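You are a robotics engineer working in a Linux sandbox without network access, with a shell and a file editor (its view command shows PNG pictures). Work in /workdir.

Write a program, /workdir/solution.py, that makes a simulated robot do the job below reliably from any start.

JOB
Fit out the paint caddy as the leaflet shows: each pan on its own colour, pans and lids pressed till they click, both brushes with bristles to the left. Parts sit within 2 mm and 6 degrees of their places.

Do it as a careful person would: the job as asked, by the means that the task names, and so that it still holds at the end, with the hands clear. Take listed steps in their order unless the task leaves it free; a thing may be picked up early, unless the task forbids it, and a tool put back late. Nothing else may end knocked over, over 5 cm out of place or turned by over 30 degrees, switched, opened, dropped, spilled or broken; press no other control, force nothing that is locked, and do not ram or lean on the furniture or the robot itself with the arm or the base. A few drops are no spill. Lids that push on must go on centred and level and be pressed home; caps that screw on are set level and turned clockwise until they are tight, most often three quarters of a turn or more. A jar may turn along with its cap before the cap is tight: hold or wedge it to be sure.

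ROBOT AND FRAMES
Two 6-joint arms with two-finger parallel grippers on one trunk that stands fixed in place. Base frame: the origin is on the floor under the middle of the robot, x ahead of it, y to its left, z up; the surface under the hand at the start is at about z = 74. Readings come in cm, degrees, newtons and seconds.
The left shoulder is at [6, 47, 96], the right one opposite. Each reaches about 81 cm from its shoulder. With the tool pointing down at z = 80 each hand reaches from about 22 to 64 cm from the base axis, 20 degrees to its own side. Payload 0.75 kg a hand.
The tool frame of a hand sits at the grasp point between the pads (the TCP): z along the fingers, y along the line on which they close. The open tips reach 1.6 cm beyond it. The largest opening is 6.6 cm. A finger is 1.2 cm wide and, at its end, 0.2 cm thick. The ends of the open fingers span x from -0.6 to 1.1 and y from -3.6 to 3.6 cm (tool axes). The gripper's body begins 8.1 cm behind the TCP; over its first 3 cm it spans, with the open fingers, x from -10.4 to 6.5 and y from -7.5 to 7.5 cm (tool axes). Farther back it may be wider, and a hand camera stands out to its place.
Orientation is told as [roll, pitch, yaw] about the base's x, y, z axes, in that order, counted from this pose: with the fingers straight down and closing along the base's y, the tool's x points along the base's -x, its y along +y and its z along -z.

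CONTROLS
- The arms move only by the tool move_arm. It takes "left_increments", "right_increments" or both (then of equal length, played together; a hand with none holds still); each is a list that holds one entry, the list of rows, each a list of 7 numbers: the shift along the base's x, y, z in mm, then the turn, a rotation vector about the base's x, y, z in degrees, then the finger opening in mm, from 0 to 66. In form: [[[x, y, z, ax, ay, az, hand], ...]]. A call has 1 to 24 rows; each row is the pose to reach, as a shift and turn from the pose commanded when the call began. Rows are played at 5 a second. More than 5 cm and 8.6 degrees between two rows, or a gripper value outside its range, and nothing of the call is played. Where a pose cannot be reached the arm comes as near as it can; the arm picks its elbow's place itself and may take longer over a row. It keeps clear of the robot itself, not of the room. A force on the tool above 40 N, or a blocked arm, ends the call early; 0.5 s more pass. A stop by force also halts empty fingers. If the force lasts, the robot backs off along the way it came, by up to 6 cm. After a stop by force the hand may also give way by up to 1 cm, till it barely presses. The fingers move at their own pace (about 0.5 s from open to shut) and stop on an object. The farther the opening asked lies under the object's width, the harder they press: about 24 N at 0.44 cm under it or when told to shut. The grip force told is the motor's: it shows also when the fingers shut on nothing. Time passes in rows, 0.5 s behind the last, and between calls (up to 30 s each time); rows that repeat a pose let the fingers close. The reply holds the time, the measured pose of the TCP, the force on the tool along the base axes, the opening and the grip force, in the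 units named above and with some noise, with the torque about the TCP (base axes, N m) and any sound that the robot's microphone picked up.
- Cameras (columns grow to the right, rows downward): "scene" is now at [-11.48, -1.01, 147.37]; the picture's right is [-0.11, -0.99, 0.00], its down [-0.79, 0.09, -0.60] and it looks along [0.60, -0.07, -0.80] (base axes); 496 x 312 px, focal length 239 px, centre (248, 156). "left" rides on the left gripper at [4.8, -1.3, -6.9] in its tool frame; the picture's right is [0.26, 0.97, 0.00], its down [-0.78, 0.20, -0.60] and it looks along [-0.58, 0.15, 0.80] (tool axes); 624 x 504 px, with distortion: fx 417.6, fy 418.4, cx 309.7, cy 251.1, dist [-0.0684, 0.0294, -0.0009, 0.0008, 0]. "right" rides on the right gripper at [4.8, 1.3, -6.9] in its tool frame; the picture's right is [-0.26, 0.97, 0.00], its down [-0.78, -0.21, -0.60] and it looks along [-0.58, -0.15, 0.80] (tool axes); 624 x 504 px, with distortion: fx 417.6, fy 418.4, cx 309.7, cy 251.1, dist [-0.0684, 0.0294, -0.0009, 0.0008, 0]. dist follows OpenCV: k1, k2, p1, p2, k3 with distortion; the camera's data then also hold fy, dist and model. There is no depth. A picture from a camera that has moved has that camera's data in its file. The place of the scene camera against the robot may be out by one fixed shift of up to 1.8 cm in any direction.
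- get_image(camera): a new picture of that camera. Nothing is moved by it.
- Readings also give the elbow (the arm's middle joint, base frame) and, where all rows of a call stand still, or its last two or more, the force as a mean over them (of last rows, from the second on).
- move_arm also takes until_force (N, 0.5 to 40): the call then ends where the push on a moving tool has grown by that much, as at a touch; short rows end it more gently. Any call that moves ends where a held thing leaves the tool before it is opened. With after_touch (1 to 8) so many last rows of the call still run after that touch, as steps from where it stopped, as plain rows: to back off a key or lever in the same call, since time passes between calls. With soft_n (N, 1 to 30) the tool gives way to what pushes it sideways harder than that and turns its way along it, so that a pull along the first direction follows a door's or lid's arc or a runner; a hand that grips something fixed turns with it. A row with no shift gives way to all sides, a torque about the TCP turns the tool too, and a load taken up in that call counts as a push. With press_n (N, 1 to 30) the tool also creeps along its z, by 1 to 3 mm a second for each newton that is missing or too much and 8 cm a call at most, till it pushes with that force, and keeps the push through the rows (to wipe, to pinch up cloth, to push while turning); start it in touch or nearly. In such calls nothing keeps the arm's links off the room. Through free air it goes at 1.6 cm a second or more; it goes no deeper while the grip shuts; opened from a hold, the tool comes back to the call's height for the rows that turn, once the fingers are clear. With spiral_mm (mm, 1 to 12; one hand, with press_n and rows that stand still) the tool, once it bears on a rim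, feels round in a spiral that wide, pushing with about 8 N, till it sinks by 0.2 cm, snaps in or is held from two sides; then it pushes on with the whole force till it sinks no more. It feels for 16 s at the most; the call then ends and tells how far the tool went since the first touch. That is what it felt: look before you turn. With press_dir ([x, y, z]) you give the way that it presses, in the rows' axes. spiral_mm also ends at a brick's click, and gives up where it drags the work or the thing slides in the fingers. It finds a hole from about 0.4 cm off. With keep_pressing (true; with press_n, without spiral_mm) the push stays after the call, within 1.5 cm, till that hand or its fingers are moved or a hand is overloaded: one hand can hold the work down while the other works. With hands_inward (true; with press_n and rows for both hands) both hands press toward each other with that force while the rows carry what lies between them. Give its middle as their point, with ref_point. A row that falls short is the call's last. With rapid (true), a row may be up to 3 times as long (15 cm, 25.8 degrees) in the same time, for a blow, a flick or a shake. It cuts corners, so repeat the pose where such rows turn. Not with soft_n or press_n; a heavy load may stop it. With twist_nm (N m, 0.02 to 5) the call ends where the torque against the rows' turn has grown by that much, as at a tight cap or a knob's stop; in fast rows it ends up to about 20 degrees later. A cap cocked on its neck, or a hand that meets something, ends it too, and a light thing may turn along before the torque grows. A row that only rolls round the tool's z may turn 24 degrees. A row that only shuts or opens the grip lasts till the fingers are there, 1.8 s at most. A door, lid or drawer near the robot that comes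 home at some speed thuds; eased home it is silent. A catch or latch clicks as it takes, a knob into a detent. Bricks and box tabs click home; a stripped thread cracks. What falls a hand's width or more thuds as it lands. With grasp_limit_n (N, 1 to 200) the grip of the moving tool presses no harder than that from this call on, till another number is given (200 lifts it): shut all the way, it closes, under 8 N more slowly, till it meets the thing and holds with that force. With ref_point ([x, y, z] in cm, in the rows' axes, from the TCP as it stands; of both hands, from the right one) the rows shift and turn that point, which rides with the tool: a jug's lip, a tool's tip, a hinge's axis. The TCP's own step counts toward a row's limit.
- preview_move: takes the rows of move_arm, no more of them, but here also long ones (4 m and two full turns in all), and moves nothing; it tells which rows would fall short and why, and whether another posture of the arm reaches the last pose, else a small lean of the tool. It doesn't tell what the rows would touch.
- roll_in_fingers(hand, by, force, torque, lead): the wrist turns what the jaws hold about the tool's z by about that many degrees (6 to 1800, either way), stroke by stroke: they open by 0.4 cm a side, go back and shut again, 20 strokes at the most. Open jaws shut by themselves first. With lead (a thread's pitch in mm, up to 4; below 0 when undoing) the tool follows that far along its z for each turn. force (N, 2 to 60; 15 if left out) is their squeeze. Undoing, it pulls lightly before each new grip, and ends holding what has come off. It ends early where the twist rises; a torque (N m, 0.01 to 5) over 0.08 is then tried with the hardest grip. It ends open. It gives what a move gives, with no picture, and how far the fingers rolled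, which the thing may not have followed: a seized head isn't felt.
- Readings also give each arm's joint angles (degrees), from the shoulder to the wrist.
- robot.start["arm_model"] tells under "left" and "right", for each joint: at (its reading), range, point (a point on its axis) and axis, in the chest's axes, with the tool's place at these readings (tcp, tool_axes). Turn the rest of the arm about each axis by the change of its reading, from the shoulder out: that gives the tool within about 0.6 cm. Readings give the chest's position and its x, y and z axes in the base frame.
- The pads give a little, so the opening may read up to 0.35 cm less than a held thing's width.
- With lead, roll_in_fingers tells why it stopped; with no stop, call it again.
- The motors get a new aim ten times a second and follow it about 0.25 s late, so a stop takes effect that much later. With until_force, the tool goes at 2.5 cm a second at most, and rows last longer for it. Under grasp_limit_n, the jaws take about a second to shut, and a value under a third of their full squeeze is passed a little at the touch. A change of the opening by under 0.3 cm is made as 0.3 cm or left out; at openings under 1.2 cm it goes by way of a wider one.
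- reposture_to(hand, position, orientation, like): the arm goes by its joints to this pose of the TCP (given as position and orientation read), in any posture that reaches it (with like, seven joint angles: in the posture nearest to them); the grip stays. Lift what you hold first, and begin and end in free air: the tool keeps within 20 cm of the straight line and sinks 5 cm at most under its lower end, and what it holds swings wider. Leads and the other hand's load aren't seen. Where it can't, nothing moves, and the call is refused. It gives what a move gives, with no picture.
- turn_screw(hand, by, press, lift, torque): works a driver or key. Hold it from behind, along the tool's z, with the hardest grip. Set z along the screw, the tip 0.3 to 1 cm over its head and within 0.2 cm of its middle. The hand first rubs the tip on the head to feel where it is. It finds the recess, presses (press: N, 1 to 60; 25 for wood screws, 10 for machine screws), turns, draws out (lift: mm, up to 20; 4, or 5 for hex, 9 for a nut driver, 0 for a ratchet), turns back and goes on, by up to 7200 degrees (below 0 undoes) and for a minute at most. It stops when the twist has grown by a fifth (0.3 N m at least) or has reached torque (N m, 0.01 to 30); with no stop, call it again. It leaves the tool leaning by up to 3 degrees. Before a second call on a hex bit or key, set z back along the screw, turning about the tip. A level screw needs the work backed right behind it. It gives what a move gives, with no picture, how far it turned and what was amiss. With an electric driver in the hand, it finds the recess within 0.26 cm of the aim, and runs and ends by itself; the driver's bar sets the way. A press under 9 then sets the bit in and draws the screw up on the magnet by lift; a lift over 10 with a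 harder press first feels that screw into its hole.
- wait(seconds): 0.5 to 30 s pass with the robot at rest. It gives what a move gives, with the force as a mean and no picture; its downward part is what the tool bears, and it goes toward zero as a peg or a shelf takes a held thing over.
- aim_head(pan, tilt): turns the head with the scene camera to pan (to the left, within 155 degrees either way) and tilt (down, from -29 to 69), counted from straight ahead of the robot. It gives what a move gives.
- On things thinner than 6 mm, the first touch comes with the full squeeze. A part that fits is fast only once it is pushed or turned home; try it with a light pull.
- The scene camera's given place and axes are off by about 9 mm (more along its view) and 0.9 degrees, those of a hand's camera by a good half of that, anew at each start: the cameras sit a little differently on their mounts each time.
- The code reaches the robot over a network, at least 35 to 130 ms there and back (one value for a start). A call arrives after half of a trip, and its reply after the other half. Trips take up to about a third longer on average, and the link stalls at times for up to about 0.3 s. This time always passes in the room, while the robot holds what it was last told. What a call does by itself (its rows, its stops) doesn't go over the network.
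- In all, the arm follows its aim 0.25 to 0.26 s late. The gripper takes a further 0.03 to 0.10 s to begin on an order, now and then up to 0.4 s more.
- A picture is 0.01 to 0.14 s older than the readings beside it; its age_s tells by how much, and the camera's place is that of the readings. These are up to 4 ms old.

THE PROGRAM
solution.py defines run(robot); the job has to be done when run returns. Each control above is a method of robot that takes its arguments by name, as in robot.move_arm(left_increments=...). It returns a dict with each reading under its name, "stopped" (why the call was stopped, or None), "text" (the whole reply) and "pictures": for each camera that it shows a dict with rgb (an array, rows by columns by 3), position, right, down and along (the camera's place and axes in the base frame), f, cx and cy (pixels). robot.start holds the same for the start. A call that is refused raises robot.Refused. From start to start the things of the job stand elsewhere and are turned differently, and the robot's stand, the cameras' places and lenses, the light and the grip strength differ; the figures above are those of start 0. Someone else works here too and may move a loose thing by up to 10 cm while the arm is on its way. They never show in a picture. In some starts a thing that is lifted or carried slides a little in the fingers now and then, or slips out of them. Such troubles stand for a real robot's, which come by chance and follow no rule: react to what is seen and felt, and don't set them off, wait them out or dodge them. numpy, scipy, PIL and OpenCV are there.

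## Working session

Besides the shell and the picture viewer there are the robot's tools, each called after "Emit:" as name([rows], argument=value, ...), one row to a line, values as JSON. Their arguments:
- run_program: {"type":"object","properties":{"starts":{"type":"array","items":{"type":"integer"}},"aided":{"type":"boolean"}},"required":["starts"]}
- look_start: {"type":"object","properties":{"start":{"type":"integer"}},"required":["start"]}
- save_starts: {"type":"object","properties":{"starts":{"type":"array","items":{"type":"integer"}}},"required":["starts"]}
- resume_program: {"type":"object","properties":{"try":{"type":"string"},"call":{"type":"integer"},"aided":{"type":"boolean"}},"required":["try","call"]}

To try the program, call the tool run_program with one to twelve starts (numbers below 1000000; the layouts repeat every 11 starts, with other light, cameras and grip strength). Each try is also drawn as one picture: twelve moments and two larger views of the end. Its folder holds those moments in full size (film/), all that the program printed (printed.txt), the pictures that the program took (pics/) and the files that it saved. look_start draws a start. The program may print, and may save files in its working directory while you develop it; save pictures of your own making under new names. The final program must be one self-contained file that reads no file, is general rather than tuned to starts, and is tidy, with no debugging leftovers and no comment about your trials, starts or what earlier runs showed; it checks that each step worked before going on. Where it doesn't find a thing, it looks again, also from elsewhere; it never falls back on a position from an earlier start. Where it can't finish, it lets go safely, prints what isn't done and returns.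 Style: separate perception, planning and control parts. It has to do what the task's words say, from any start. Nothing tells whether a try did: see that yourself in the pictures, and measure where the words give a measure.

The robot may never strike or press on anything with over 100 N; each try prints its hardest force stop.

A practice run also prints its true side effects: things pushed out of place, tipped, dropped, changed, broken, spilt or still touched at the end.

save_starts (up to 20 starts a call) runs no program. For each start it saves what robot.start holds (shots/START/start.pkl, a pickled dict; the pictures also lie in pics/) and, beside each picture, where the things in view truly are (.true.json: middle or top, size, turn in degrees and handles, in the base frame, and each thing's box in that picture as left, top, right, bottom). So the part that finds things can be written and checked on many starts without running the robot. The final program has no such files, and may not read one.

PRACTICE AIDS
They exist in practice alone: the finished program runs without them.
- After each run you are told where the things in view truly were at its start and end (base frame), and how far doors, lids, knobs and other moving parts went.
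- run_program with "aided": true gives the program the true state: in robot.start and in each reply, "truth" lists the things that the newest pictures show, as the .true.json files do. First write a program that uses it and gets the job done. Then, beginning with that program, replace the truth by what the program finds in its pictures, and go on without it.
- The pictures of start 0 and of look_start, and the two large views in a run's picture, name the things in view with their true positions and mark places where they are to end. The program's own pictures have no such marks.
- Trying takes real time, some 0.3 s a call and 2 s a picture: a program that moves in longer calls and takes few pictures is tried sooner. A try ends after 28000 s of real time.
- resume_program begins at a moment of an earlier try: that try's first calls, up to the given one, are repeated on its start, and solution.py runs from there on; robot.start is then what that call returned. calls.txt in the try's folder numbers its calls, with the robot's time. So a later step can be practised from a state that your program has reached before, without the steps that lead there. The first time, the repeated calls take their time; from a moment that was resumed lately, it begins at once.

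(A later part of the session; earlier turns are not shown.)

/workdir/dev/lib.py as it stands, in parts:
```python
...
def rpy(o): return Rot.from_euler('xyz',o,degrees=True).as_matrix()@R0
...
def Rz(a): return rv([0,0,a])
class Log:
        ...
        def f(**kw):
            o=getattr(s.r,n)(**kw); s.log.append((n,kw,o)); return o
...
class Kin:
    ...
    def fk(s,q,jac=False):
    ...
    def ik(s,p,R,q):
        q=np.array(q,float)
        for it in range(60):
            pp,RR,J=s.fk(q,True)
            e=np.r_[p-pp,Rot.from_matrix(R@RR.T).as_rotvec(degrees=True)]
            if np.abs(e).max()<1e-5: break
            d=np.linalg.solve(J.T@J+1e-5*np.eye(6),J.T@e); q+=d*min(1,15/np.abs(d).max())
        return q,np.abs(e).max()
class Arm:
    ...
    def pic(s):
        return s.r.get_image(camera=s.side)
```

```bash
cd /workdir; cat > tmp/an1.py <<'E'
import sys; sys.path.insert(0,'/workdir/dev')
from lib import *
np.set_printoptions(precision=2,suppress=True,linewidth=200)
log=pickle.load(open('runs/004_start0/log.pkl','rb'))
K=Kin(log[0][2],'left')
qp=None
for n,kw,o in log[1:]:
    if 'cmd' in o and o['cmd'][0]=='left':
        _,p,R=o['cmd']; q=np.array(o['left_joint angles'])[[0,1,3,4,5,6]]
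        pf,Rf=K.fk(q); pr=np.array(o['left_position']); Rr=rpy(o['left_orientation'])
        qc,e=K.ik(p,R,q); qr,e=K.ik(pr,Rr,q)
        if qp is not None: print(p,'err',(pr-p)*10,'dq',qr-qp,'qr-qc',qr-qc,'fk',np.round(np.linalg.norm(pf-pr)*10,1),len(kw['left_increments'][0]))
        qp=qr
E
python3 tmp/an1.py | head -86
```

```text
[42. 10. 82.] err [-4.5  6.2 -0.8] dq [ 2.47 15.25 -9.39  0.09 -5.04  2.17] qr-qc [-0.4  -1.01  2.08  0.78 -0.52 -0.83] fk 0.7 3
[42.1 10.  82. ] err [-4.1  4.6 -0.6] dq [ 0.01  0.23 -0.49  0.01  0.03  0.01] qr-qc [-0.31 -0.91  1.85  0.78 -0.61 -0.74] fk 0.5 1
[42.2 10.  82. ] err [-4.1  3.4 -0.1] dq [ 0.01  0.1  -0.3   0.01 -0.03  0.01] qr-qc [-0.22 -0.94  1.8   0.79 -0.76 -0.65] fk 0.6 1
[42.3 10.  82. ] err [-4.2  2.9 -0.8] dq [-0.03  0.25 -0.33 -0.    0.08 -0.03] qr-qc [-0.17 -0.83  1.73  0.79 -0.8  -0.6 ] fk 0.4 1
[42.4 10.  82. ] err [-4.6  2.1 -0.3] dq [ 0.02  0.15 -0.38 -0.    0.23  0.02] qr-qc [-0.08 -0.82  1.62  0.79 -0.69 -0.5 ] fk 0.3 1
[42.6 10.  82. ] err [-4.3  2.7 -0.4] dq [-0.23  0.24 -0.43 -0.    0.19 -0.13] qr-qc [-0.15 -0.86  1.71  0.78 -0.75 -0.47] fk 0.5 1
[42.8 10.  82. ] err [-4.4  2.8 -0.8] dq [-0.16  0.28 -0.45 -0.    0.17 -0.15] qr-qc [-0.15 -0.85  1.79  0.78 -0.83 -0.47] fk 0.2 1
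[43. 10. 82.] err [-4.1  2.9 -1.2] dq [-0.19  0.34 -0.56 -0.    0.22 -0.18] qr-qc [-0.18 -0.8   1.77  0.78 -0.86 -0.5 ] fk 0.7 1
[42.9 10.  82. ] err [-2.9  2.7 -0.8] dq [ 0.    0.02 -0.12 -0.    0.1   0.  ] qr-qc [-0.26 -0.64  1.38  0.78 -0.63 -0.58] fk 0.8 1
[42.8 10.  82. ] err [-1.8  2.7 -0.9] dq [-0.01  0.02 -0.02 -0.   -0.   -0.01] qr-qc [-0.34 -0.47  1.09  0.78 -0.5  -0.66] fk 0.5 1
[42.7 10.  82. ] err [-0.9  2.8 -0.9] dq [-0.   -0.03  0.05  0.   -0.02 -0.  ] qr-qc [-0.42 -0.36  0.88  0.78 -0.4  -0.74] fk 1.1 1
[42.6 10.  82. ] err [-0.2  3.1 -1.6] dq [-0.   -0.02  0.19  0.   -0.17 -0.  ] qr-qc [-0.5  -0.24  0.8   0.78 -0.44 -0.82] fk 0.8 1
[42.4 10.  82. ] err [-1.2  3.3 -3.8] dq [ 0.2  -0.03  0.52  0.04 -0.18  0.18] qr-qc [-0.45  0.    0.79  0.82 -0.37 -0.79] fk 0.5 1
[42.2 10.  82. ] err [-1.5  3.9 -6. ] dq [ 0.14 -0.04  0.55 -0.   -0.28  0.13] qr-qc [-0.47  0.23  0.83  0.82 -0.41 -0.82] fk 0.4 1
[42. 10. 82.] err [-1.6  4.7 -8.1] dq [ 0.14 -0.02  0.49 -0.1  -0.2   0.28] qr-qc [-0.49  0.48  0.8   0.72 -0.37 -0.7 ] fk 0.7 1
[41.8 10.  82. ] err [-2.7  4.4 -9.8] dq [ 0.27 -0.07  0.49  0.   -0.2   0.27] qr-qc [-0.38  0.69  0.78  0.72 -0.34 -0.59] fk 0.8 1
[41.6 10.  82. ] err [ -2.9   4.5 -11.4] dq [ 0.17 -0.    0.35  0.   -0.13  0.16] qr-qc [-0.37  0.95  0.63  0.72 -0.23 -0.59] fk 0.5 1
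[42. 10. 82.] err [ -6.9   4.4 -11.2] dq [ 0.01 -0.   -0.03 -0.    0.04 -0.09] qr-qc [-0.04  0.41  1.61  0.72 -0.66 -0.36] fk 0.6 1
[42.  10.1 82. ] err [ -6.2   3.6 -11.3] dq [-0.07  0.07 -0.12 -0.    0.05 -0.07] qr-qc [-0.04  0.62  1.23  0.72 -0.49 -0.35] fk 0.4 1
[42.  10.2 82. ] err [ -6.1   2.7 -11.1] dq [ 0.   -0.08  0.11 -0.05 -0.12  0.02] qr-qc [ 0.04  0.68  1.07  0.67 -0.49 -0.25] fk 0.6 1
[42.  10.3 82. ] err [ -5.6   2.4 -11. ] dq [-0.09 -0.04  0.05 -0.   -0.01 -0.09] qr-qc [ 0.02  0.78  0.86  0.67 -0.38 -0.27] fk 0.9 1
[42.  10.4 82. ] err [ -5.5   2.1 -11.5] dq [-0.08  0.03  0.06  0.05  0.01 -0.1 ] qr-qc [ 0.02  0.94  0.66  0.71 -0.25 -0.29] fk 0.7 1
[42.  10.6 82. ] err [ -5.5   2.6 -11.9] dq [-0.2  -0.29  0.65 -0.   -0.35 -0.1 ] qr-qc [-0.02  0.92  0.8   0.71 -0.36 -0.24] fk 0.6 1
[42.  10.8 82. ] err [ -5.    2.9 -11.6] dq [-0.22 -0.27  0.44 -0.   -0.17 -0.22] qr-qc [-0.08  0.92  0.74  0.71 -0.3  -0.3 ] fk 0.6 1
[42. 11. 82.] err [ -5.1   2.5 -11.5] dq [-0.12 -0.23  0.42 -0.   -0.19 -0.12] qr-qc [-0.04  0.96  0.66  0.71 -0.25 -0.26] fk 0.5 1
[42.  10.9 82. ] err [ -5.2   3.6 -11.7] dq [ 0.   -0.01  0.05 -0.   -0.05 -0.1 ] qr-qc [-0.12  0.82  0.96  0.7  -0.42 -0.44] fk 0.9 1
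[42.  10.8 82. ] err [ -5.1   4.6 -11.5] dq [ 0.01 -0.06  0.08 -0.05 -0.11  0.03] qr-qc [-0.19  0.62  1.29  0.66 -0.64 -0.49] fk 0.5 1
[42.  10.7 82. ] err [ -5.1   5.6 -11.3] dq [-0.   -0.02 -0.01 -0.    0.03  0.  ] qr-qc [-0.27  0.47  1.54  0.66 -0.73 -0.57] fk 0.7 1
[42.  10.6 82. ] err [ -5.1   6.6 -11.1] dq [-0.   -0.02 -0.01 -0.    0.03  0.  ] qr-qc [-0.35  0.31  1.79  0.66 -0.83 -0.65] fk 0.4 1
[42.  10.4 82. ] err [-4.8  6.1 -8.8] dq [ 0.16  0.06 -0.61  0.06  0.42  0.24] qr-qc [-0.35  0.1   1.69  0.71 -0.65 -0.57] fk 0.4 1
[42.  10.2 82. ] err [-3.9  5.8 -5.7] dq [ 0.13 -0.07 -0.53 -0.04  0.29  0.15] qr-qc [-0.38 -0.24  1.67  0.67 -0.61 -0.57] fk 0.5 1
[42. 10. 82.] err [-3.4  5.6 -3.7] dq [ 0.13  0.03 -0.48  0.01  0.23  0.13] qr-qc [-0.41 -0.49  1.71  0.68 -0.63 -0.6 ] fk 0.6 1
[42.   9.8 82. ] err [-2.9  5.1 -1.3] dq [ 0.17 -0.02 -0.47 -0.04  0.18  0.09] qr-qc [-0.39 -0.79  1.77  0.64 -0.7  -0.66] fk 0.8 1
[42.   9.6 82. ] err [-2.9  4.5 -0.4] dq [ 0.18  0.18 -0.54  0.05  0.22  0.27] qr-qc [-0.36 -0.89  1.77  0.69 -0.74 -0.55] fk 0.4 1
[42. 10. 82.] err [-3.1  0.4 -0.6] dq [ 0.02  0.01  0.03 -0.   -0.04 -0.08] qr-qc [-0.03 -0.32  0.74  0.69 -0.27 -0.31] fk 0.4 1
[42.  10.  82.1] err [-3.7  1.1 -2.9] dq [-0.01  0.09  0.1  -0.    0.03 -0.  ] qr-qc [-0.03 -0.14  0.88  0.68 -0.37 -0.32] fk 0.6 1
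[42.  10.  82.2] err [-3.8  1.2 -3.9] dq [ 0.   -0.03  0.05  0.   -0.02 -0.  ] qr-qc [-0.03 -0.08  0.98  0.68 -0.53 -0.32] fk 0.5 1
[42.  10.  82.3] err [-3.8  1.3 -5. ] dq [-0.01 -0.    0.03  0.   -0.03 -0.01] qr-qc [-0.04  0.    1.05  0.68 -0.69 -0.33] fk 0.5 1
[42.  10.  82.4] err [-4.1  1.6 -6. ] dq [ 0.02  0.01 -0.01 -0.05  0.14  0.04] qr-qc [-0.02  0.1   1.08  0.63 -0.68 -0.29] fk 0.5 1
[42.  10.  82.6] err [-4.7  3.  -7.9] dq [-0.08 -0.07  0.11  0.04  0.27 -0.09] qr-qc [-0.1   0.2   1.29  0.67 -0.67 -0.38] fk 0.2 1
[42.  10.  82.8] err [-4.8  3.2 -9.8] dq [ 0.01  0.04 -0.1  -0.05  0.19  0.03] qr-qc [-0.09  0.41  1.29  0.62 -0.75 -0.35] fk 0.2 1
[42. 10. 83.] err [ -5.5   3.8 -11.4] dq [ 0.01 -0.06  0.03 -0.    0.25  0.01] qr-qc [-0.08  0.52  1.42  0.62 -0.77 -0.33] fk 0.5 1
[42.  10.  82.9] err [ -5.4   3.8 -10.2] dq [-0.01 -0.   -0.03 -0.    0.04 -0.01] qr-qc [-0.08  0.43  1.34  0.62 -0.6  -0.34] fk 0.7 1
[42.  10.  82.8] err [-5.3  3.7 -9. ] dq [-0.04 -0.02 -0.    0.1  -0.02 -0.07] qr-qc [-0.12  0.32  1.29  0.71 -0.48 -0.42] fk 0.2 1
[42.  10.  82.7] err [-5.2  3.6 -8.1] dq [ 0.02 -0.02  0.07 -0.05 -0.13  0.03] qr-qc [-0.1   0.21  1.3   0.67 -0.48 -0.38] fk 0.3 1
[42.  10.  82.6] err [-5.1  3.5 -7. ] dq [-0.    0.02 -0.06 -0.    0.04  0.  ] qr-qc [-0.1   0.15  1.2   0.67 -0.31 -0.38] fk 0.4 1
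[42.  10.  82.4] err [-4.4  2.9 -4.7] dq [-0.01 -0.   -0.06  0.   -0.16 -0.01] qr-qc [-0.11 -0.03  1.05  0.67 -0.2  -0.39] fk 0.3 1
[42.  10.  82.2] err [-3.5  1.9 -3. ] dq [ 0.02  0.07 -0.08 -0.04 -0.31  0.04] qr-qc [-0.09 -0.13  0.88  0.63 -0.25 -0.35] fk 0.9 1
[42. 10. 82.] err [-2.9  1.4 -0.7] dq [-0.01 -0.03 -0.01  0.   -0.18 -0.01] qr-qc [-0.1  -0.33  0.78  0.64 -0.17 -0.37] fk 0.7 1
[42.  10.  81.8] err [-2.4  0.9  1.2] dq [-0.   -0.01  0.03  0.01 -0.25 -0.01] qr-qc [-0.1  -0.52  0.73  0.64 -0.16 -0.37] fk 0.7 1
[42.  10.  81.6] err [-2.5  1.1  1.9] dq [-0.01 -0.07  0.41  0.01 -0.56 -0.02] qr-qc [-0.11 -0.77  1.06  0.65 -0.46 -0.39] fk 0.2 1
[42. 10. 82.] err [-3.2  1.8 -2.5] dq [-0.01  0.06 -0.02  0.04  0.28 -0.03] qr-qc [-0.13 -0.35  1.2   0.69 -0.7  -0.42] fk 0.7 1
[42. 10. 82.] err [-3.2  2.  -2.6] dq [ 0.02  0.01  0.   -0.1   0.03  0.06] qr-qc [-0.11 -0.34  1.2   0.59 -0.67 -0.36] fk 0.7 4
[42.08  9.86 81.72] err [-4.02  3.38  0.15] dq [0. 0. 0. 0. 0. 0.] qr-qc [-0.15 -0.89  1.66  0.59 -0.58 -0.4 ] fk 0.7 3
[42.26 12.61 83.9 ] err [ -2.52   3.4  -10.85] dq [ -5.27  -1.94   1.83   7.42   3.62 -13.42] qr-qc [-0.34  0.76  0.94  0.65 -0.75 -0.58] fk 0.5 4
[41.81 10.22 82.02] err [-6.05  3.52 -0.25] dq [ 5.18  0.94 -0.47 -6.89 -3.42 13.01] qr-qc [-0.19 -0.77  1.51  1.12 -0.   -0.76] fk 0.5 2
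[42.88 10.69 81.3 ] err [-4.63  1.78 -0.52] dq [ -0.04   7.14 -11.68  -3.16  11.7    2.86] qr-qc [-0.01 -0.95  1.93  0.63 -0.97 -0.37] fk 0.8 4
[42.38  9.78 81.27] err [ -3.07   6.02 -11.9 ] dq [  0.22  -4.68  11.07   1.08 -14.67  -1.86] qr-qc [-0.38  0.91  0.76  0.48 -0.14 -0.62] fk 0.6 4
[44.6   9.15 82.43] err [-3.14  5.23 -1.29] dq [-2.56  2.77 -9.92  4.01  8.04 -5.73] qr-qc [-0.35 -1.03  2.25  0.52 -0.99 -0.52] fk 0.3 1
[42.23  9.84 82.07] err [ -4.94   2.94 -11.54] dq [ 2.37 -2.58  7.76 -2.16 -4.42  4.32] qr-qc [-0.15  0.83  0.86  0.89 -0.41 -1.13] fk 0.3 3
[39.35  9.02 79.9 ] err [-1.71  3.03  0.68] dq [ 2.08 -0.13  2.36  1.8  -0.53 -1.21] qr-qc [-0.25 -0.72  1.26  0.47 -0.56 -0.34] fk 0.4 2
[41.81  9.4  81.18] err [-5.29  5.93 -6.22] dq [-1.92  0.1  -1.53 -0.92 -0.18  0.39] qr-qc [-0.26 -0.23  1.78  0.65 -0.48 -0.56] fk 0.8 3
[41.19  7.63 82.77] err [-5.91  4.87 -6.75] dq [ 2.38  0.04 -3.33 -1.17  2.77  3.7 ] qr-qc [-0.09 -0.38  2.12  0.6  -0.9  -0.72] fk 0.5 1
[41.85 10.24 82.99] err [ -1.3   3.6 -10.7] dq [-3.35 -0.05  0.57  1.49  2.15 -3.19] qr-qc [-0.27  0.85  0.65  0.25 -0.6  -0.06] fk 0.8 1
[42.57  9.83 82.47] err [ -3.72   4.71 -10.89] dq [ 0.27 -0.02  1.08 -1.11 -3.33  0.15] qr-qc [-0.42  0.63  1.09  0.98 -0.48 -1.02] fk 0.5 3
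[42.26 10.28 81.71] err [-2.76  4.39 -0.99] dq [ 1.28  3.47 -6.75 -3.84  9.55 -1.53] qr-qc [-0.3  -0.84  1.82  0.5  -0.75 -0.19] fk 0.3 4
[44.34 11.93 81.88] err [ -3.3    4.96 -12.  ] dq [-5.81 -1.69  4.98  7.78 -7.39  0.77] qr-qc [-0.23  0.97  0.7   0.13 -0.18 -0.42] fk 0.2 2
[42.23  9.66 84.59] err [ -3.54   2.63 -12.56] dq [ 5.18 -3.44  0.83 -4.23  0.31  1.64] qr-qc [-0.17  0.91  0.89  0.7  -0.67 -0.53] fk 0.6 4
[39.1  11.55 82.08] err [-3.96  3.52 -9.27] dq [ 1.98 -5.   14.05 -2.49 -9.66  4.56] qr-qc [-0.26  0.72  0.68  0.92 -0.23 -0.79] fk 0.4 2
[41.91  9.96 82.28] err [-4.07  5.52 -0.1 ] dq [-2.1   3.11 -8.28  2.44  3.57 -3.13] qr-qc [-0.18 -1.08  2.05  0.21 -0.68 -0.33] fk 0.3 1
[41.77  9.87 82.05] err [-2.45  5.17 -0.42] dq [ 0.    2.   -3.21  0.17  3.6  -0.94] qr-qc [-0.36 -0.95  1.89  0.44 -0.85 -0.19] fk 0.4 1
[41.48 11.91 82.76] err [ -3.07   3.51 -10.29] dq [-1.68 -2.73  5.76  1.3  -3.11 -1.7 ] qr-qc [-0.13  0.94  0.47  0.23 -0.1  -0.17] fk 0.2 1
[39.87  9.44 84.46] err [-4.83  5.01 -8.4 ] dq [ 1.35  0.04 -3.77  5.27  5.26 -2.43] qr-qc [-0.12  0.26  1.33  0.32 -0.24 -0.19] fk 0.1 3
[41.71  9.92 81.75] err [-4.56  4.61 -0.27] dq [ 0.12  2.27 -0.58 -5.3  -3.62  4.77] qr-qc [-0.28 -0.86  1.71  0.79 -0.32 -0.39] fk 0.5 3
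[42.22  9.74 81.93] err [-5.09  3.84 -0.58] dq [-0.01  0.14 -0.6  -0.41 -0.58  3.65] qr-qc [-0.23 -0.92  1.88  0.96 -0.6  -0.86] fk 0.9 3
[41.62  9.54 82.73] err [ -4.08   4.3  -12.76] dq [ 1.29 -0.05  0.97 -2.19 -0.91  2.73] qr-qc [-0.25  0.89  1.    0.72 -0.57 -0.49] fk 0.5 3
[41.81 10.23 82.19] err [-4.    2.62 -1.17] dq [-1.26  3.11 -7.    1.88  9.81 -2.73] qr-qc [ 0.01 -0.9   1.96  0.27 -1.09  0.1 ] fk 0.6 3
[42.22  9.85 81.78] err [ -3.96   4.12 -12.05] dq [  1.66  -2.37   7.52  -5.16 -11.77  -2.26] qr-qc [-0.27  1.04  0.53  0.82 -0.06 -0.38] fk 0.5 4
[42.37 10.47 80.16] err [-4.18  4.2  -1.15] dq [-2.01  0.71 -0.3   4.13  0.88 -4.6 ] qr-qc [-0.14 -0.8   1.8   0.39 -0.7  -0.27] fk 0.7 3
[42.43  7.04 83.64] err [-3.98  3.82 -1.66] dq [ 3.04  0.95 -8.96 -1.38  6.38  1.27] qr-qc [-0.29 -0.83  1.89  0.96 -0.75 -0.76] fk 0.5 2
[40.17 10.47 82.61] err [ -4.51   3.04 -10.13] dq [-0.25 -5.02 13.37 -1.06 -6.62  3.88] qr-qc [-0.08  0.72  0.81  0.63 -0.38 -0.75] fk 0.3 4
[40.06  9.33 79.38] err [-0.73  0.12  4.73] dq [-1.41  1.31  1.53  6.86 -7.11 -0.26] qr-qc [-0.06 -0.7   0.33  0.35  0.18 -0.32] fk 0.5 2
[42.83 10.53 82.83] err [-4.55  2.28 -0.71] dq [-1.78  0.94 -8.25 -3.98 11.39 -3.73] qr-qc [-0.1  -0.66  1.39  0.77 -0.39 -0.3 ] fk 0.2 4
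[45. 15. 95.] err [ -2.9   1.8 -14.9] dq [ -5.55  -7.71  -7.59   0.12  17.35 -45.22] qr-qc [-0.31  1.59  0.21  0.92  0.59 -0.2 ] fk 0.6 5
[45. 15. 95.] err [-1.7  2.6 -5.9] dq [  0.05  -0.03  -1.67  -0.52   1.9  -79.62] qr-qc [-0.28  1.6  -1.55  0.43  2.57  0.16] fk 0.4 11
[46.  8. 95.] err [ -2.4   0.4 -12.5] dq [  6.83  -9.68  23.03  -7.12 -46.58 -69.4 ] qr-qc [ 0.6   1.77 -1.42 -1.69  2.86  1.66] fk 0.4 11
```

```bash
cd /workdir; python3 - <<'E'
import cv2,numpy as np,pickle
log=pickle.load(open('runs/004_start0/log.pkl','rb'))
ims=[list(o['pictures'].values())[0]['rgb'][:,:,::-1] for n,kw,o in log if n=='get_image']
print([ (k,type(v)) for k,v in [o for n,kw,o in log if n=='get_image'][0].items()])
s=[ims[i] for i in (0,2,5,6,9,13)]
cv2.imwrite('tmp/a.png',np.vstack([np.hstack(s[:3]),np.hstack(s[3:])]))
E
```

```text
[('stopped', <class 'NoneType'>), ('text', <class 'str'>), ('taken', <class 'str'>), ('truth', <class 'list'>), ('pictures', <class 'dict'>)]
```

View /workdir/tmp/a.png

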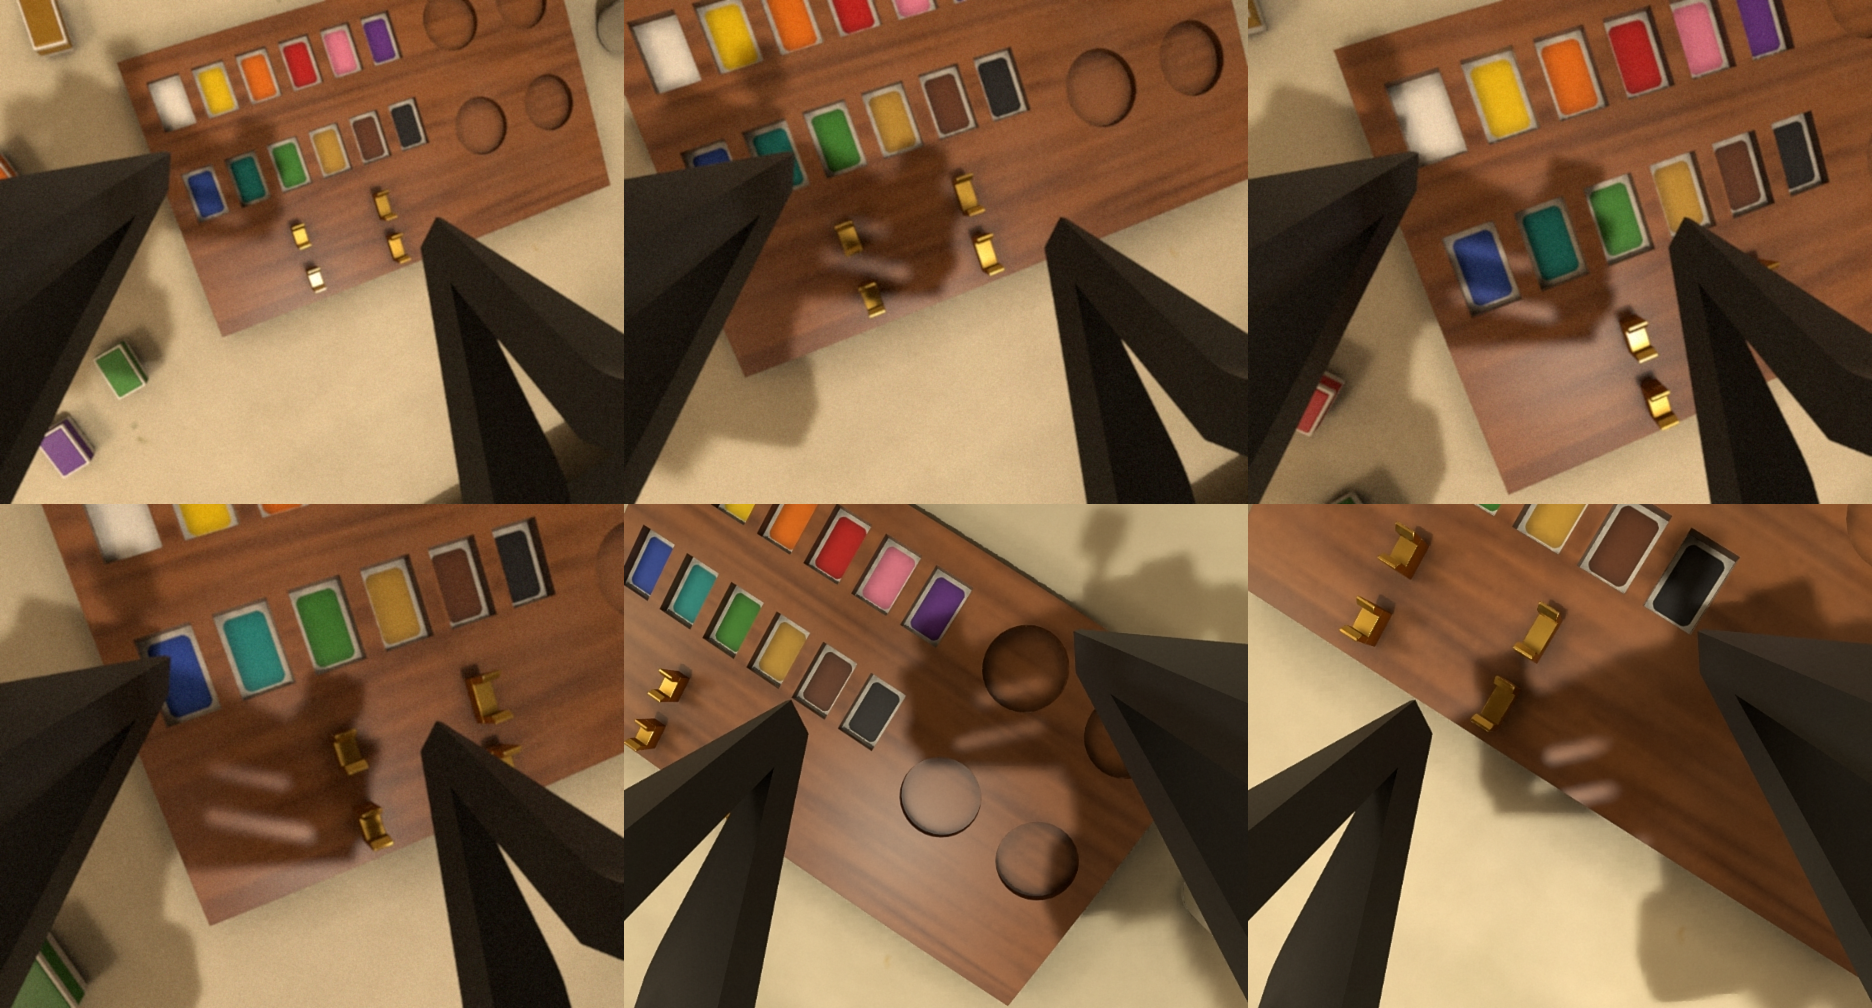

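```bash
cd /workdir; cat > dev/vis.py <<'E'
import numpy as np, cv2
from scipy.spatial.transform import Rotation as Rot
class Cam:
    def __init__(s,pic):
        s.rgb=pic['rgb']; s.C=np.array(pic['position'],float)
        s.R=Rot.from_matrix(np.array([pic['right'],pic['down'],pic['along']],float).T).as_matrix()
        s.f=np.array([pic['f'],pic.get('fy',pic['f'])]); s.c=np.array([pic['cx'],pic['cy']])-0.5
        s.d=np.array(pic.get('dist',np.zeros(5)),float)
        s.K=np.array([[s.f[0],0,s.c[0]],[0,s.f[1],s.c[1]],[0,0,1]])
    def pix(s,X):
        x=X[...,0]/X[...,2]; y=X[...,1]/X[...,2]; r2=np.minimum(x*x+y*y,2.0); k1,k2,p1,p2,k3=s.d
        g=1+r2*(k1+r2*(k2+r2*k3))
        return np.stack([x*g+2*p1*x*y+p2*(r2+2*x*x),y*g+p1*(r2+2*y*y)+2*p2*x*y],-1)*s.f+s.c
    def project(s,P): return s.pix((np.asarray(P,float)-s.C)@s.R)
    def rays(s,uv):
        n=cv2.undistortPoints(np.asarray(uv,float).reshape(-1,1,2),s.K,s.d).reshape(-1,2)
        return np.c_[n,np.ones(len(n))]@s.R.T
    def hit(s,uv,z):
        r=s.rays(uv); return s.C+r*((z-s.C[2])/r[:,2])[:,None]
def ortho(cam,z,x0,x1,y0,y1,res):
    X,Y=np.meshgrid(np.arange(x0,x1,1/res),np.arange(y1,y0,-1/res))
    uv=cam.project(np.stack([X,Y,X*0+z],-1)).astype(np.float32)
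    return cv2.remap(cam.rgb,uv[...,0],uv[...,1],cv2.INTER_CUBIC)
E
cat > tmp/an2.py <<'E'
import sys; sys.path.insert(0,'/workdir/dev')
from lib import *; from vis import *
np.set_printoptions(precision=2,suppress=True,linewidth=200)
log=pickle.load(open('runs/004_start0/log.pkl','rb'))
cams=[Cam(list(o['pictures'].values())[0]) for n,kw,o in log if n=='get_image']
c=cams[0]
uv=np.array([(120,62),(223,336),(610,185),(172,102),(380,39),(205,193),(407,122),(449,22),(521,0),(481,125),(548,101),(301,236),(316,278),(385,204),(398,247)],float)
P=c.hit(uv,75.7)
ex=P[2]-P[1]; ey=P[0]-P[1]; print(np.linalg.norm(ex),np.linalg.norm(ey), ex@ey)
A=np.linalg.lstsq(np.c_[ex,ey],(P-P[1]).T,rcond=None)[0].T*[31.2,18.5]-[15.6,9.25]
print(A)
im=cv2.imread('runs/004_start0/pics/'+sorted(f for f in __import__('os').listdir('runs/004_start0/pics') if f.endswith('right.png'))[6])
ims=[cams[i].rgb[:,:,::-1] for i in (13,14,6)]
a=cv2.resize(ims[0][0:250,60:530],None,fx=3,fy=3,interpolation=cv2.INTER_CUBIC)
b=cv2.resize(ims[1][50:300,60:530],None,fx=3,fy=3,interpolation=cv2.INTER_CUBIC)
cv2.imwrite('tmp/a.png',np.vstack([a,b]))
E
python3 tmp/an2.py
```

```text
28.89201867380032 17.863463608475975 10.481433930645055
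[[-15.6    9.25]
 [-15.6   -9.25]
 [ 15.6   -9.25]
 [-13.33   5.95]
 [  1.3    5.5 ]
 [-13.33  -0.04]
 [  1.41  -0.13]
 [  6.43   5.17]
 [ 12.13   5.09]
 [  6.64  -1.97]
 [ 12.21  -1.97]
 [ -8.17  -4.8 ]
 [ -8.12  -7.81]
 [ -1.83  -4.76]
 [ -1.85  -7.84]]
```

View /workdir/tmp/a.png

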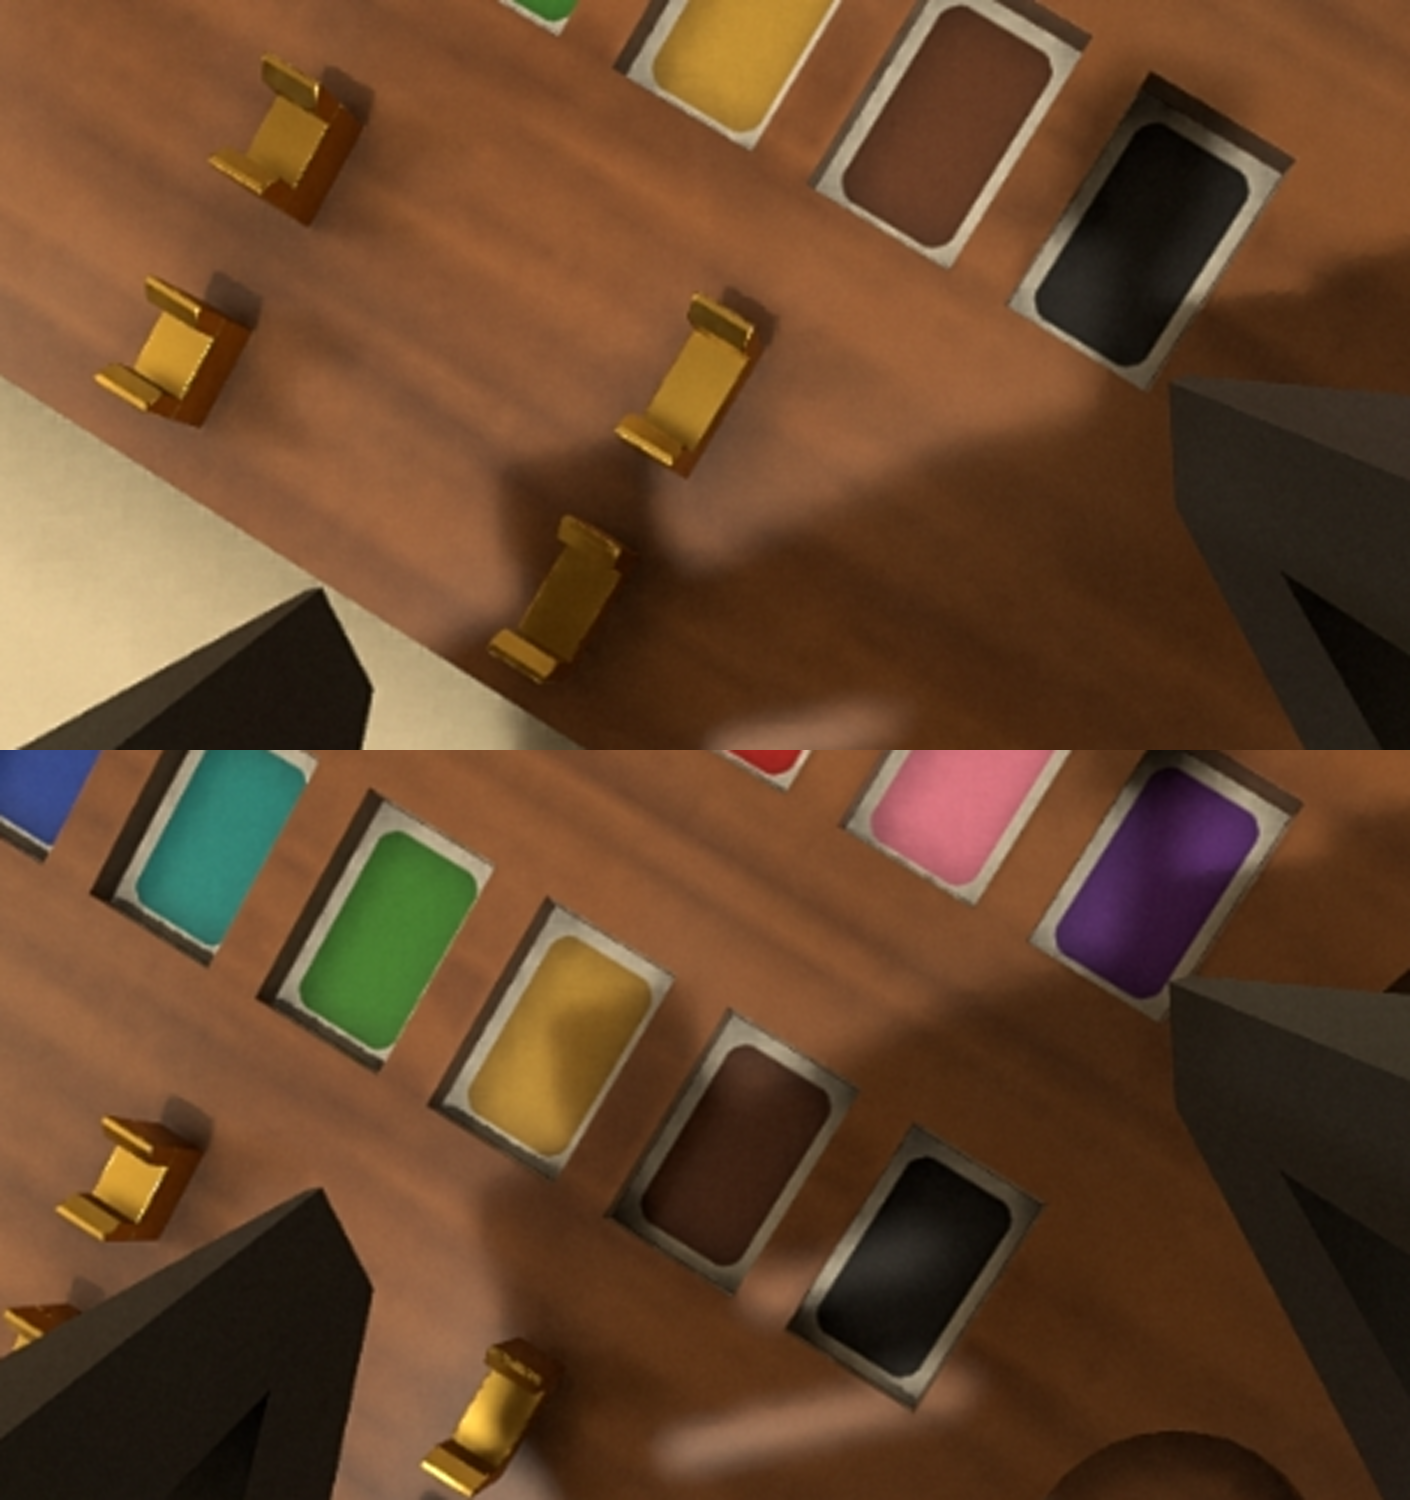

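```bash
cd /workdir; cat > tmp/calib.py <<'E'
import sys; sys.path.insert(0,'/workdir/dev')
from lib import *; from vis import *
from scipy.optimize import least_squares
from scipy.ndimage import map_coordinates, gaussian_filter
np.set_printoptions(precision=3,suppress=True,linewidth=200)
log=pickle.load(open('runs/004_start0/log.pkl','rb'))
cams=[Cam(list(o['pictures'].values())[0]) for n,kw,o in log if n=='get_image']
PAL=dict(white=(225,200,175),yellow=(225,170,25),orange=(230,115,30),red=(190,25,30),pink=(225,115,125),purple=(80,30,100),blue=(45,70,150),teal=(45,140,125),green=(70,135,45),gold=(190,145,55),brown=(110,62,40),black=(35,33,30))
WOOD=(150,90,55); WALL=(80,45,25); FLOOR=(170,160,140); TABLE=(215,190,145)
lg=lambda c: np.log(np.array(c,float)+20)
names=list(PAL)
M=dict(x0=-13.3,px=2.95,y1=5.8,y2=-0.05,sw=2.1,sl=3.3,d=0.5,lw=1.7,ll=2.9,th=1.6,wx0=6.5,wx1=12.2,wy0=5.2,wy1=-2.0,wr=2.05,wd=0.5)
keys=list(M)
def slot(m,i): return np.array([m['x0']+(i%6)*m['px'],m['y1'] if i<6 else m['y2']])
SIDES=[np.array(v,float) for v in((1,0),(-1,0),(0,1),(0,-1))]
def model(m):
    P=[];N=[];K=[]
    def rect(c,hw,hl,z,kind,i,n,frac):
        for s in SIDES:
            t=np.array([-s[1],s[0]]); h=np.array([hw,hl])
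            for u in np.linspace(-frac,frac,n if s[0] else max(2,int(n*hw/hl))):
                P.append([*(c+s*h+t*h*u),z]); N.append([*s,0]); K.append((kind,i))
    for i in range(12):
        c=slot(m,i)
        for kind,hw,hl,z,fr in((0,m['lw']/2,m['ll']/2,-m['d'],0.6),(1,m['sw']/2,m['sl']/2,-m['d'],0.8),(2,m['sw']/2,m['sl']/2,0,0.8)):
            for s in SIDES:
                t=np.array([-s[1],s[0]]); h=np.array([hw,hl])
                for u in np.linspace(-fr,fr,6 if s[0] else 4):
                    P.append([*(c+s*h+t*h*u),z]); N.append([*s,0]); K.append((kind,i))
    for kind,z in((3,0),(4,-m['th'])):
        for s in SIDES:
            t=np.array([-s[1],s[0]]); h=np.array([15.6,9.25])
            for u in np.linspace(-.97,.97,40):
                P.append([*(s*h+t*h*u),z]); N.append([*s,0]); K.append((kind,0))
    for j,c in enumerate([(m['wx0'],m['wy0']),(m['wx1'],m['wy0']),(m['wx0'],m['wy1']),(m['wx1'],m['wy1'])]):
        for kind,z in((5,0),(6,-m['wd'])):
            for a in np.arange(0,360,10):
                n=np.array([np.cos(np.radians(a)),np.sin(np.radians(a))]); P.append([*(c+n*m['wr']),z]); N.append([*n,0]); K.append((kind,j))
    return np.array(P),np.array(N),np.array(K)
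def toc(x,P): return P@Rot.from_rotvec(x[:3]).as_matrix().T+x[3:]
def measure(cam,x,m,L):
    P,N,K=model(m); Rm=Rot.from_rotvec(x[:3]).as_matrix(); C=-Rm.T@x[3:]
    facing=np.einsum('ij,ij->i',C-P,N)/(C[2]-P[:,2])   # >0 camera on outer side
    D=np.zeros((len(P),3)); ok=np.ones(len(P),bool)
    for j,(k,i) in enumerate(K):
        if k in(0,1):
            q=P[j]+(C-P[j])*(-P[j,2])/(C[2]-P[j,2]); r=np.abs(q[:2]-slot(m,i))-[m['sw']/2,m['sl']/2]
            ok[j]=r.max()<(-0.1 if k==0 else -0.08) and not(i==0 and k==0)
            D[j]=lg(FLOOR)-lg(PAL[names[i]]) if k==0 else lg(WALL)-lg(FLOOR)
        elif k==2:
            if facing[j]>0.02: ok[j]=facing[j]*m['d']<0.12; D[j]=lg(WOOD)-lg(FLOOR)
            else: ok[j]=facing[j]<-0.3; D[j]=lg(WOOD)-lg(WALL)
        elif k==3: ok[j]=facing[j]<-0.02; D[j]=lg(TABLE)-lg(WOOD)
        elif k==4: ok[j]=facing[j]>0.1; D[j]=lg(TABLE)-lg(WALL)
        elif k==5: ok[j]=facing[j]<-0.2; D[j]=lg(WOOD)-lg(WALL)
        elif k==6: ok[j]=facing[j]<-0.2; D[j]=lg(WALL)-lg(WOOD)
    T=np.cross([0,0,1],N)
    uv=cam.pix(toc(x,P)); t=cam.pix(toc(x,P+0.01*T))-uv; o=cam.pix(toc(x,P+0.01*N))-uv
    n=np.c_[t[:,1],-t[:,0]]; n/=np.linalg.norm(n,axis=1)[:,None]; n*=np.sign((n*o).sum(1))[:,None]
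    ok&=(uv[:,0]>8)&(uv[:,0]<615)&(uv[:,1]>8)&(uv[:,1]<495)
    im=np.log(cv2.GaussianBlur(cam.rgb.astype(np.float32),(0,0),0.7)+20)
    s=np.arange(-L-1,L+1.01,0.5); S=(uv[:,None]+s[None,:,None]*n[:,None]).astype(np.float32)
    pr=cv2.remap(np.exp(im),S[...,0],S[...,1],cv2.INTER_LINEAR)
    d=np.linalg.norm(D,axis=1); U=D/d[:,None]
    pj=(pr*U[:,None]).sum(2)/pr.mean((1,2))[:,None]
    g=pj[:,4:]-pj[:,:-4]; ss=s[2:-2]; k=np.clip(g.argmax(1),1,len(ss)-2); r=np.arange(len(P))
    a,b,c=g[r,k-1],g[r,k],g[r,k+1]; off=ss[k]+0.25*np.clip((a-c)/(a-2*b+c-1e-9),-1,1)
    ok&=(b>0.2*d)&(b>=a)&(b>=c)
    dark=cv2.dilate(cam.finger,np.ones((9,9),np.uint8)); ui=np.clip(uv.round().astype(int),0,[623,503]); ok&=dark[ui[:,1],ui[:,0]]==0
    return np.where(ok)[0],(uv+off[:,None]*n)[ok],n[ok]
for side,grp in(('l',cams[:8]),('r',cams[8:])):
    mx=np.max([c.rgb.max(2) for c in grp],0); f=cv2.morphologyEx((mx<95).astype(np.uint8),cv2.MORPH_OPEN,np.ones((3,3)))
    for c in grp: c.finger=f
Rw=Rz(-95); tw=np.array([47.9,-3.4,75.6]); xs=[]
for c in cams:
    im=lg(cv2.GaussianBlur(c.rgb,(0,0),1.5)); ch=im-im.mean(2,keepdims=True); O=[];I=[]
    for i in (1,2,3,4,5,6,7,8,9):
        p=lg(PAL[names[i]]); p-=p.mean()
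        dd=np.stack([np.linalg.norm(ch-(lg(v)-lg(v).mean()),axis=2) for v in list(PAL.values())+[WOOD,FLOOR,TABLE]],-1) if i==1 else dd
        mk=((dd.argmin(2)==i)&(dd.min(2)<0.25)).astype(np.uint8); mk=cv2.morphologyEx(mk,cv2.MORPH_OPEN,np.ones((5,5)))
        nn,lab,st,ce=cv2.connectedComponentsWithStats(mk); e=c.project(Rw@np.r_[slot(M,i),-.5]+tw)
        js=[j for j in range(1,nn) if st[j,4]>500 and np.linalg.norm(ce[j]-e)<70 and st[j,0]>0 and st[j,1]>0]
        if js: j=max(js,key=lambda j:st[j,4]); O.append(np.r_[slot(M,i),-.5]); I.append(ce[j])
    x0=np.r_[Rot.from_matrix(c.R.T@Rw).as_rotvec(),c.R.T@(tw-c.C)]; c.x0=x0
    if len(O)<4: xs.append(None); continue
    x=least_squares(lambda x:np.r_[(c.pix(toc(x,np.array(O)))-I).ravel()/2,(x-x0)[:3]/0.05],x0,loss='soft_l1').x
    for L in(8,6,5,4,3):
        idx,u,n=measure(c,x,M,L); P=model(M)[0][idx]
        x=least_squares(lambda x:((c.pix(toc(x,P))-u)*n).sum(1),x,loss='cauchy',f_scale=L/3).x
    xs.append(x)
use=[i for i,x in enumerate(xs) if x is not None]
for L in(6,5,4,3,2,2):
    ms=[measure(cams[i],xs[i],M,L) for i in use]
    def res(v):
        P=model(dict(zip(keys,v)))[0]
        return np.concatenate([((cams[i].pix(toc(v[len(keys)+6*k:][:6],P[m[0]]))-m[1])*m[2]).sum(1) for k,(i,m) in enumerate(zip(use,ms))])
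    r=least_squares(res,np.r_[list(M.values()),np.concatenate([xs[i] for i in use])],loss='cauchy',f_scale=L/4,max_nfev=8)
    M=dict(zip(keys,r.x))
    for k,i in enumerate(use): xs[i]=r.x[len(keys)+6*k:][:6]
    print(L,len(r.fun),np.median(np.abs(r.fun)),{k:round(float(v),3) for k,v in M.items()})
out=[]
for k,i in enumerate(use):
    c=cams[i]; x=xs[i]; Rc=Rw@Rot.from_rotvec(x[:3]).as_matrix().T; C=np.array([47.9,-3.4,74+M['th']])-Rc@x[3:]
    print(i,len(ms[k][0]),'true-read pos',C-c.C,'rot',Rot.from_matrix(Rc@c.R.T).as_rotvec(degrees=True))
    im=cv2.resize(c.rgb,None,fx=1.5,fy=1.5)[:,:,::-1].copy()
    for p in c.pix(toc(x,model(M)[0][ms[k][0]])): cv2.circle(im,tuple(((p+.5)*1.5-.5).round().astype(int)),1,(0,255,0),-1)
    out.append(im)
pickle.dump((M,xs),open('tmp/calib.pkl','wb'))
cv2.imwrite('tmp/a.png',np.hstack([out[2],out[-4]]))
E
time python3 tmp/calib.py
```

```text
6 2569 0.21309014375287516 {'x0': -13.298, 'px': 2.895, 'y1': 5.947, 'y2': -0.031, 'sw': 2.074, 'sl': 3.198, 'd': 0.492, 'lw': 1.625, 'll': 2.778, 'th': 2.447, 'wx0': 6.38, 'wx1': 12.178, 'wy0': 5.732, 'wy1': -1.752, 'wr': 2.017, 'wd': 0.5}
5 2682 0.18739123799242183 {'x0': -13.298, 'px': 2.899, 'y1': 5.951, 'y2': -0.048, 'sw': 2.075, 'sl': 3.214, 'd': 0.491, 'lw': 1.624, 'll': 2.778, 'th': 133.27, 'wx0': 6.396, 'wx1': 12.199, 'wy0': 5.752, 'wy1': -1.758, 'wr': 2.028, 'wd': 0.499}
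4 2698 0.18674320929570273 {'x0': -13.298, 'px': 2.899, 'y1': 5.951, 'y2': -0.048, 'sw': 2.075, 'sl': 3.214, 'd': 0.491, 'lw': 1.624, 'll': 2.778, 'th': 133.27, 'wx0': 6.396, 'wx1': 12.199, 'wy0': 5.752, 'wy1': -1.758, 'wr': 2.028, 'wd': 0.499}
3 2687 0.16695942739781885 {'x0': -13.298, 'px': 2.899, 'y1': 5.951, 'y2': -0.052, 'sw': 2.075, 'sl': 3.22, 'd': 0.491, 'lw': 1.625, 'll': 2.777, 'th': 133.27, 'wx0': 6.396, 'wx1': 12.199, 'wy0': 5.752, 'wy1': -1.759, 'wr': 2.031, 'wd': 0.495}
2 2637 0.14781554868958774 {'x0': -13.297, 'px': 2.899, 'y1': 5.95, 'y2': -0.052, 'sw': 2.075, 'sl': 3.237, 'd': 0.489, 'lw': 1.626, 'll': 2.777, 'th': 133.27, 'wx0': 6.395, 'wx1': 12.199, 'wy0': 5.751, 'wy1': -1.758, 'wr': 2.034, 'wd': 0.491}
2 2636 0.14671849397395603 {'x0': -13.297, 'px': 2.899, 'y1': 5.95, 'y2': -0.052, 'sw': 2.075, 'sl': 3.237, 'd': 0.489, 'lw': 1.626, 'll': 2.777, 'th': 133.27, 'wx0': 6.395, 'wx1': 12.199, 'wy0': 5.751, 'wy1': -1.758, 'wr': 2.034, 'wd': 0.491}
0 530 true-read pos [  0.048  -0.238 132.546] rot [-2.967 -0.061  2.426]
1 479 true-read pos [ -0.073  -0.19  132.54 ] rot [-3.026 -0.007  2.42 ]
5 388 true-read pos [  0.024  -0.319 132.594] rot [-2.822 -0.384  2.524]
6 224 true-read pos [ -0.214  -0.311 132.503] rot [-3.319 -0.619  2.517]
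8 340 true-read pos [  0.08   -0.495 131.396] rot [-0.706  0.556  1.114]
9 378 true-read pos [  0.013  -0.486 131.439] rot [-0.639  0.496  1.088]
14 297 true-read pos [  0.11   -0.562 131.392] rot [-0.954  0.409  0.93 ]/workdir/tmp/calib.py:65: RuntimeWarning: invalid value encountered in divide
  pj=(pr*U[:,None]).sum(2)/pr.mean((1,2))[:,None]

real	0m11.687s
user	0m12.567s
sys	0m0.384s
```

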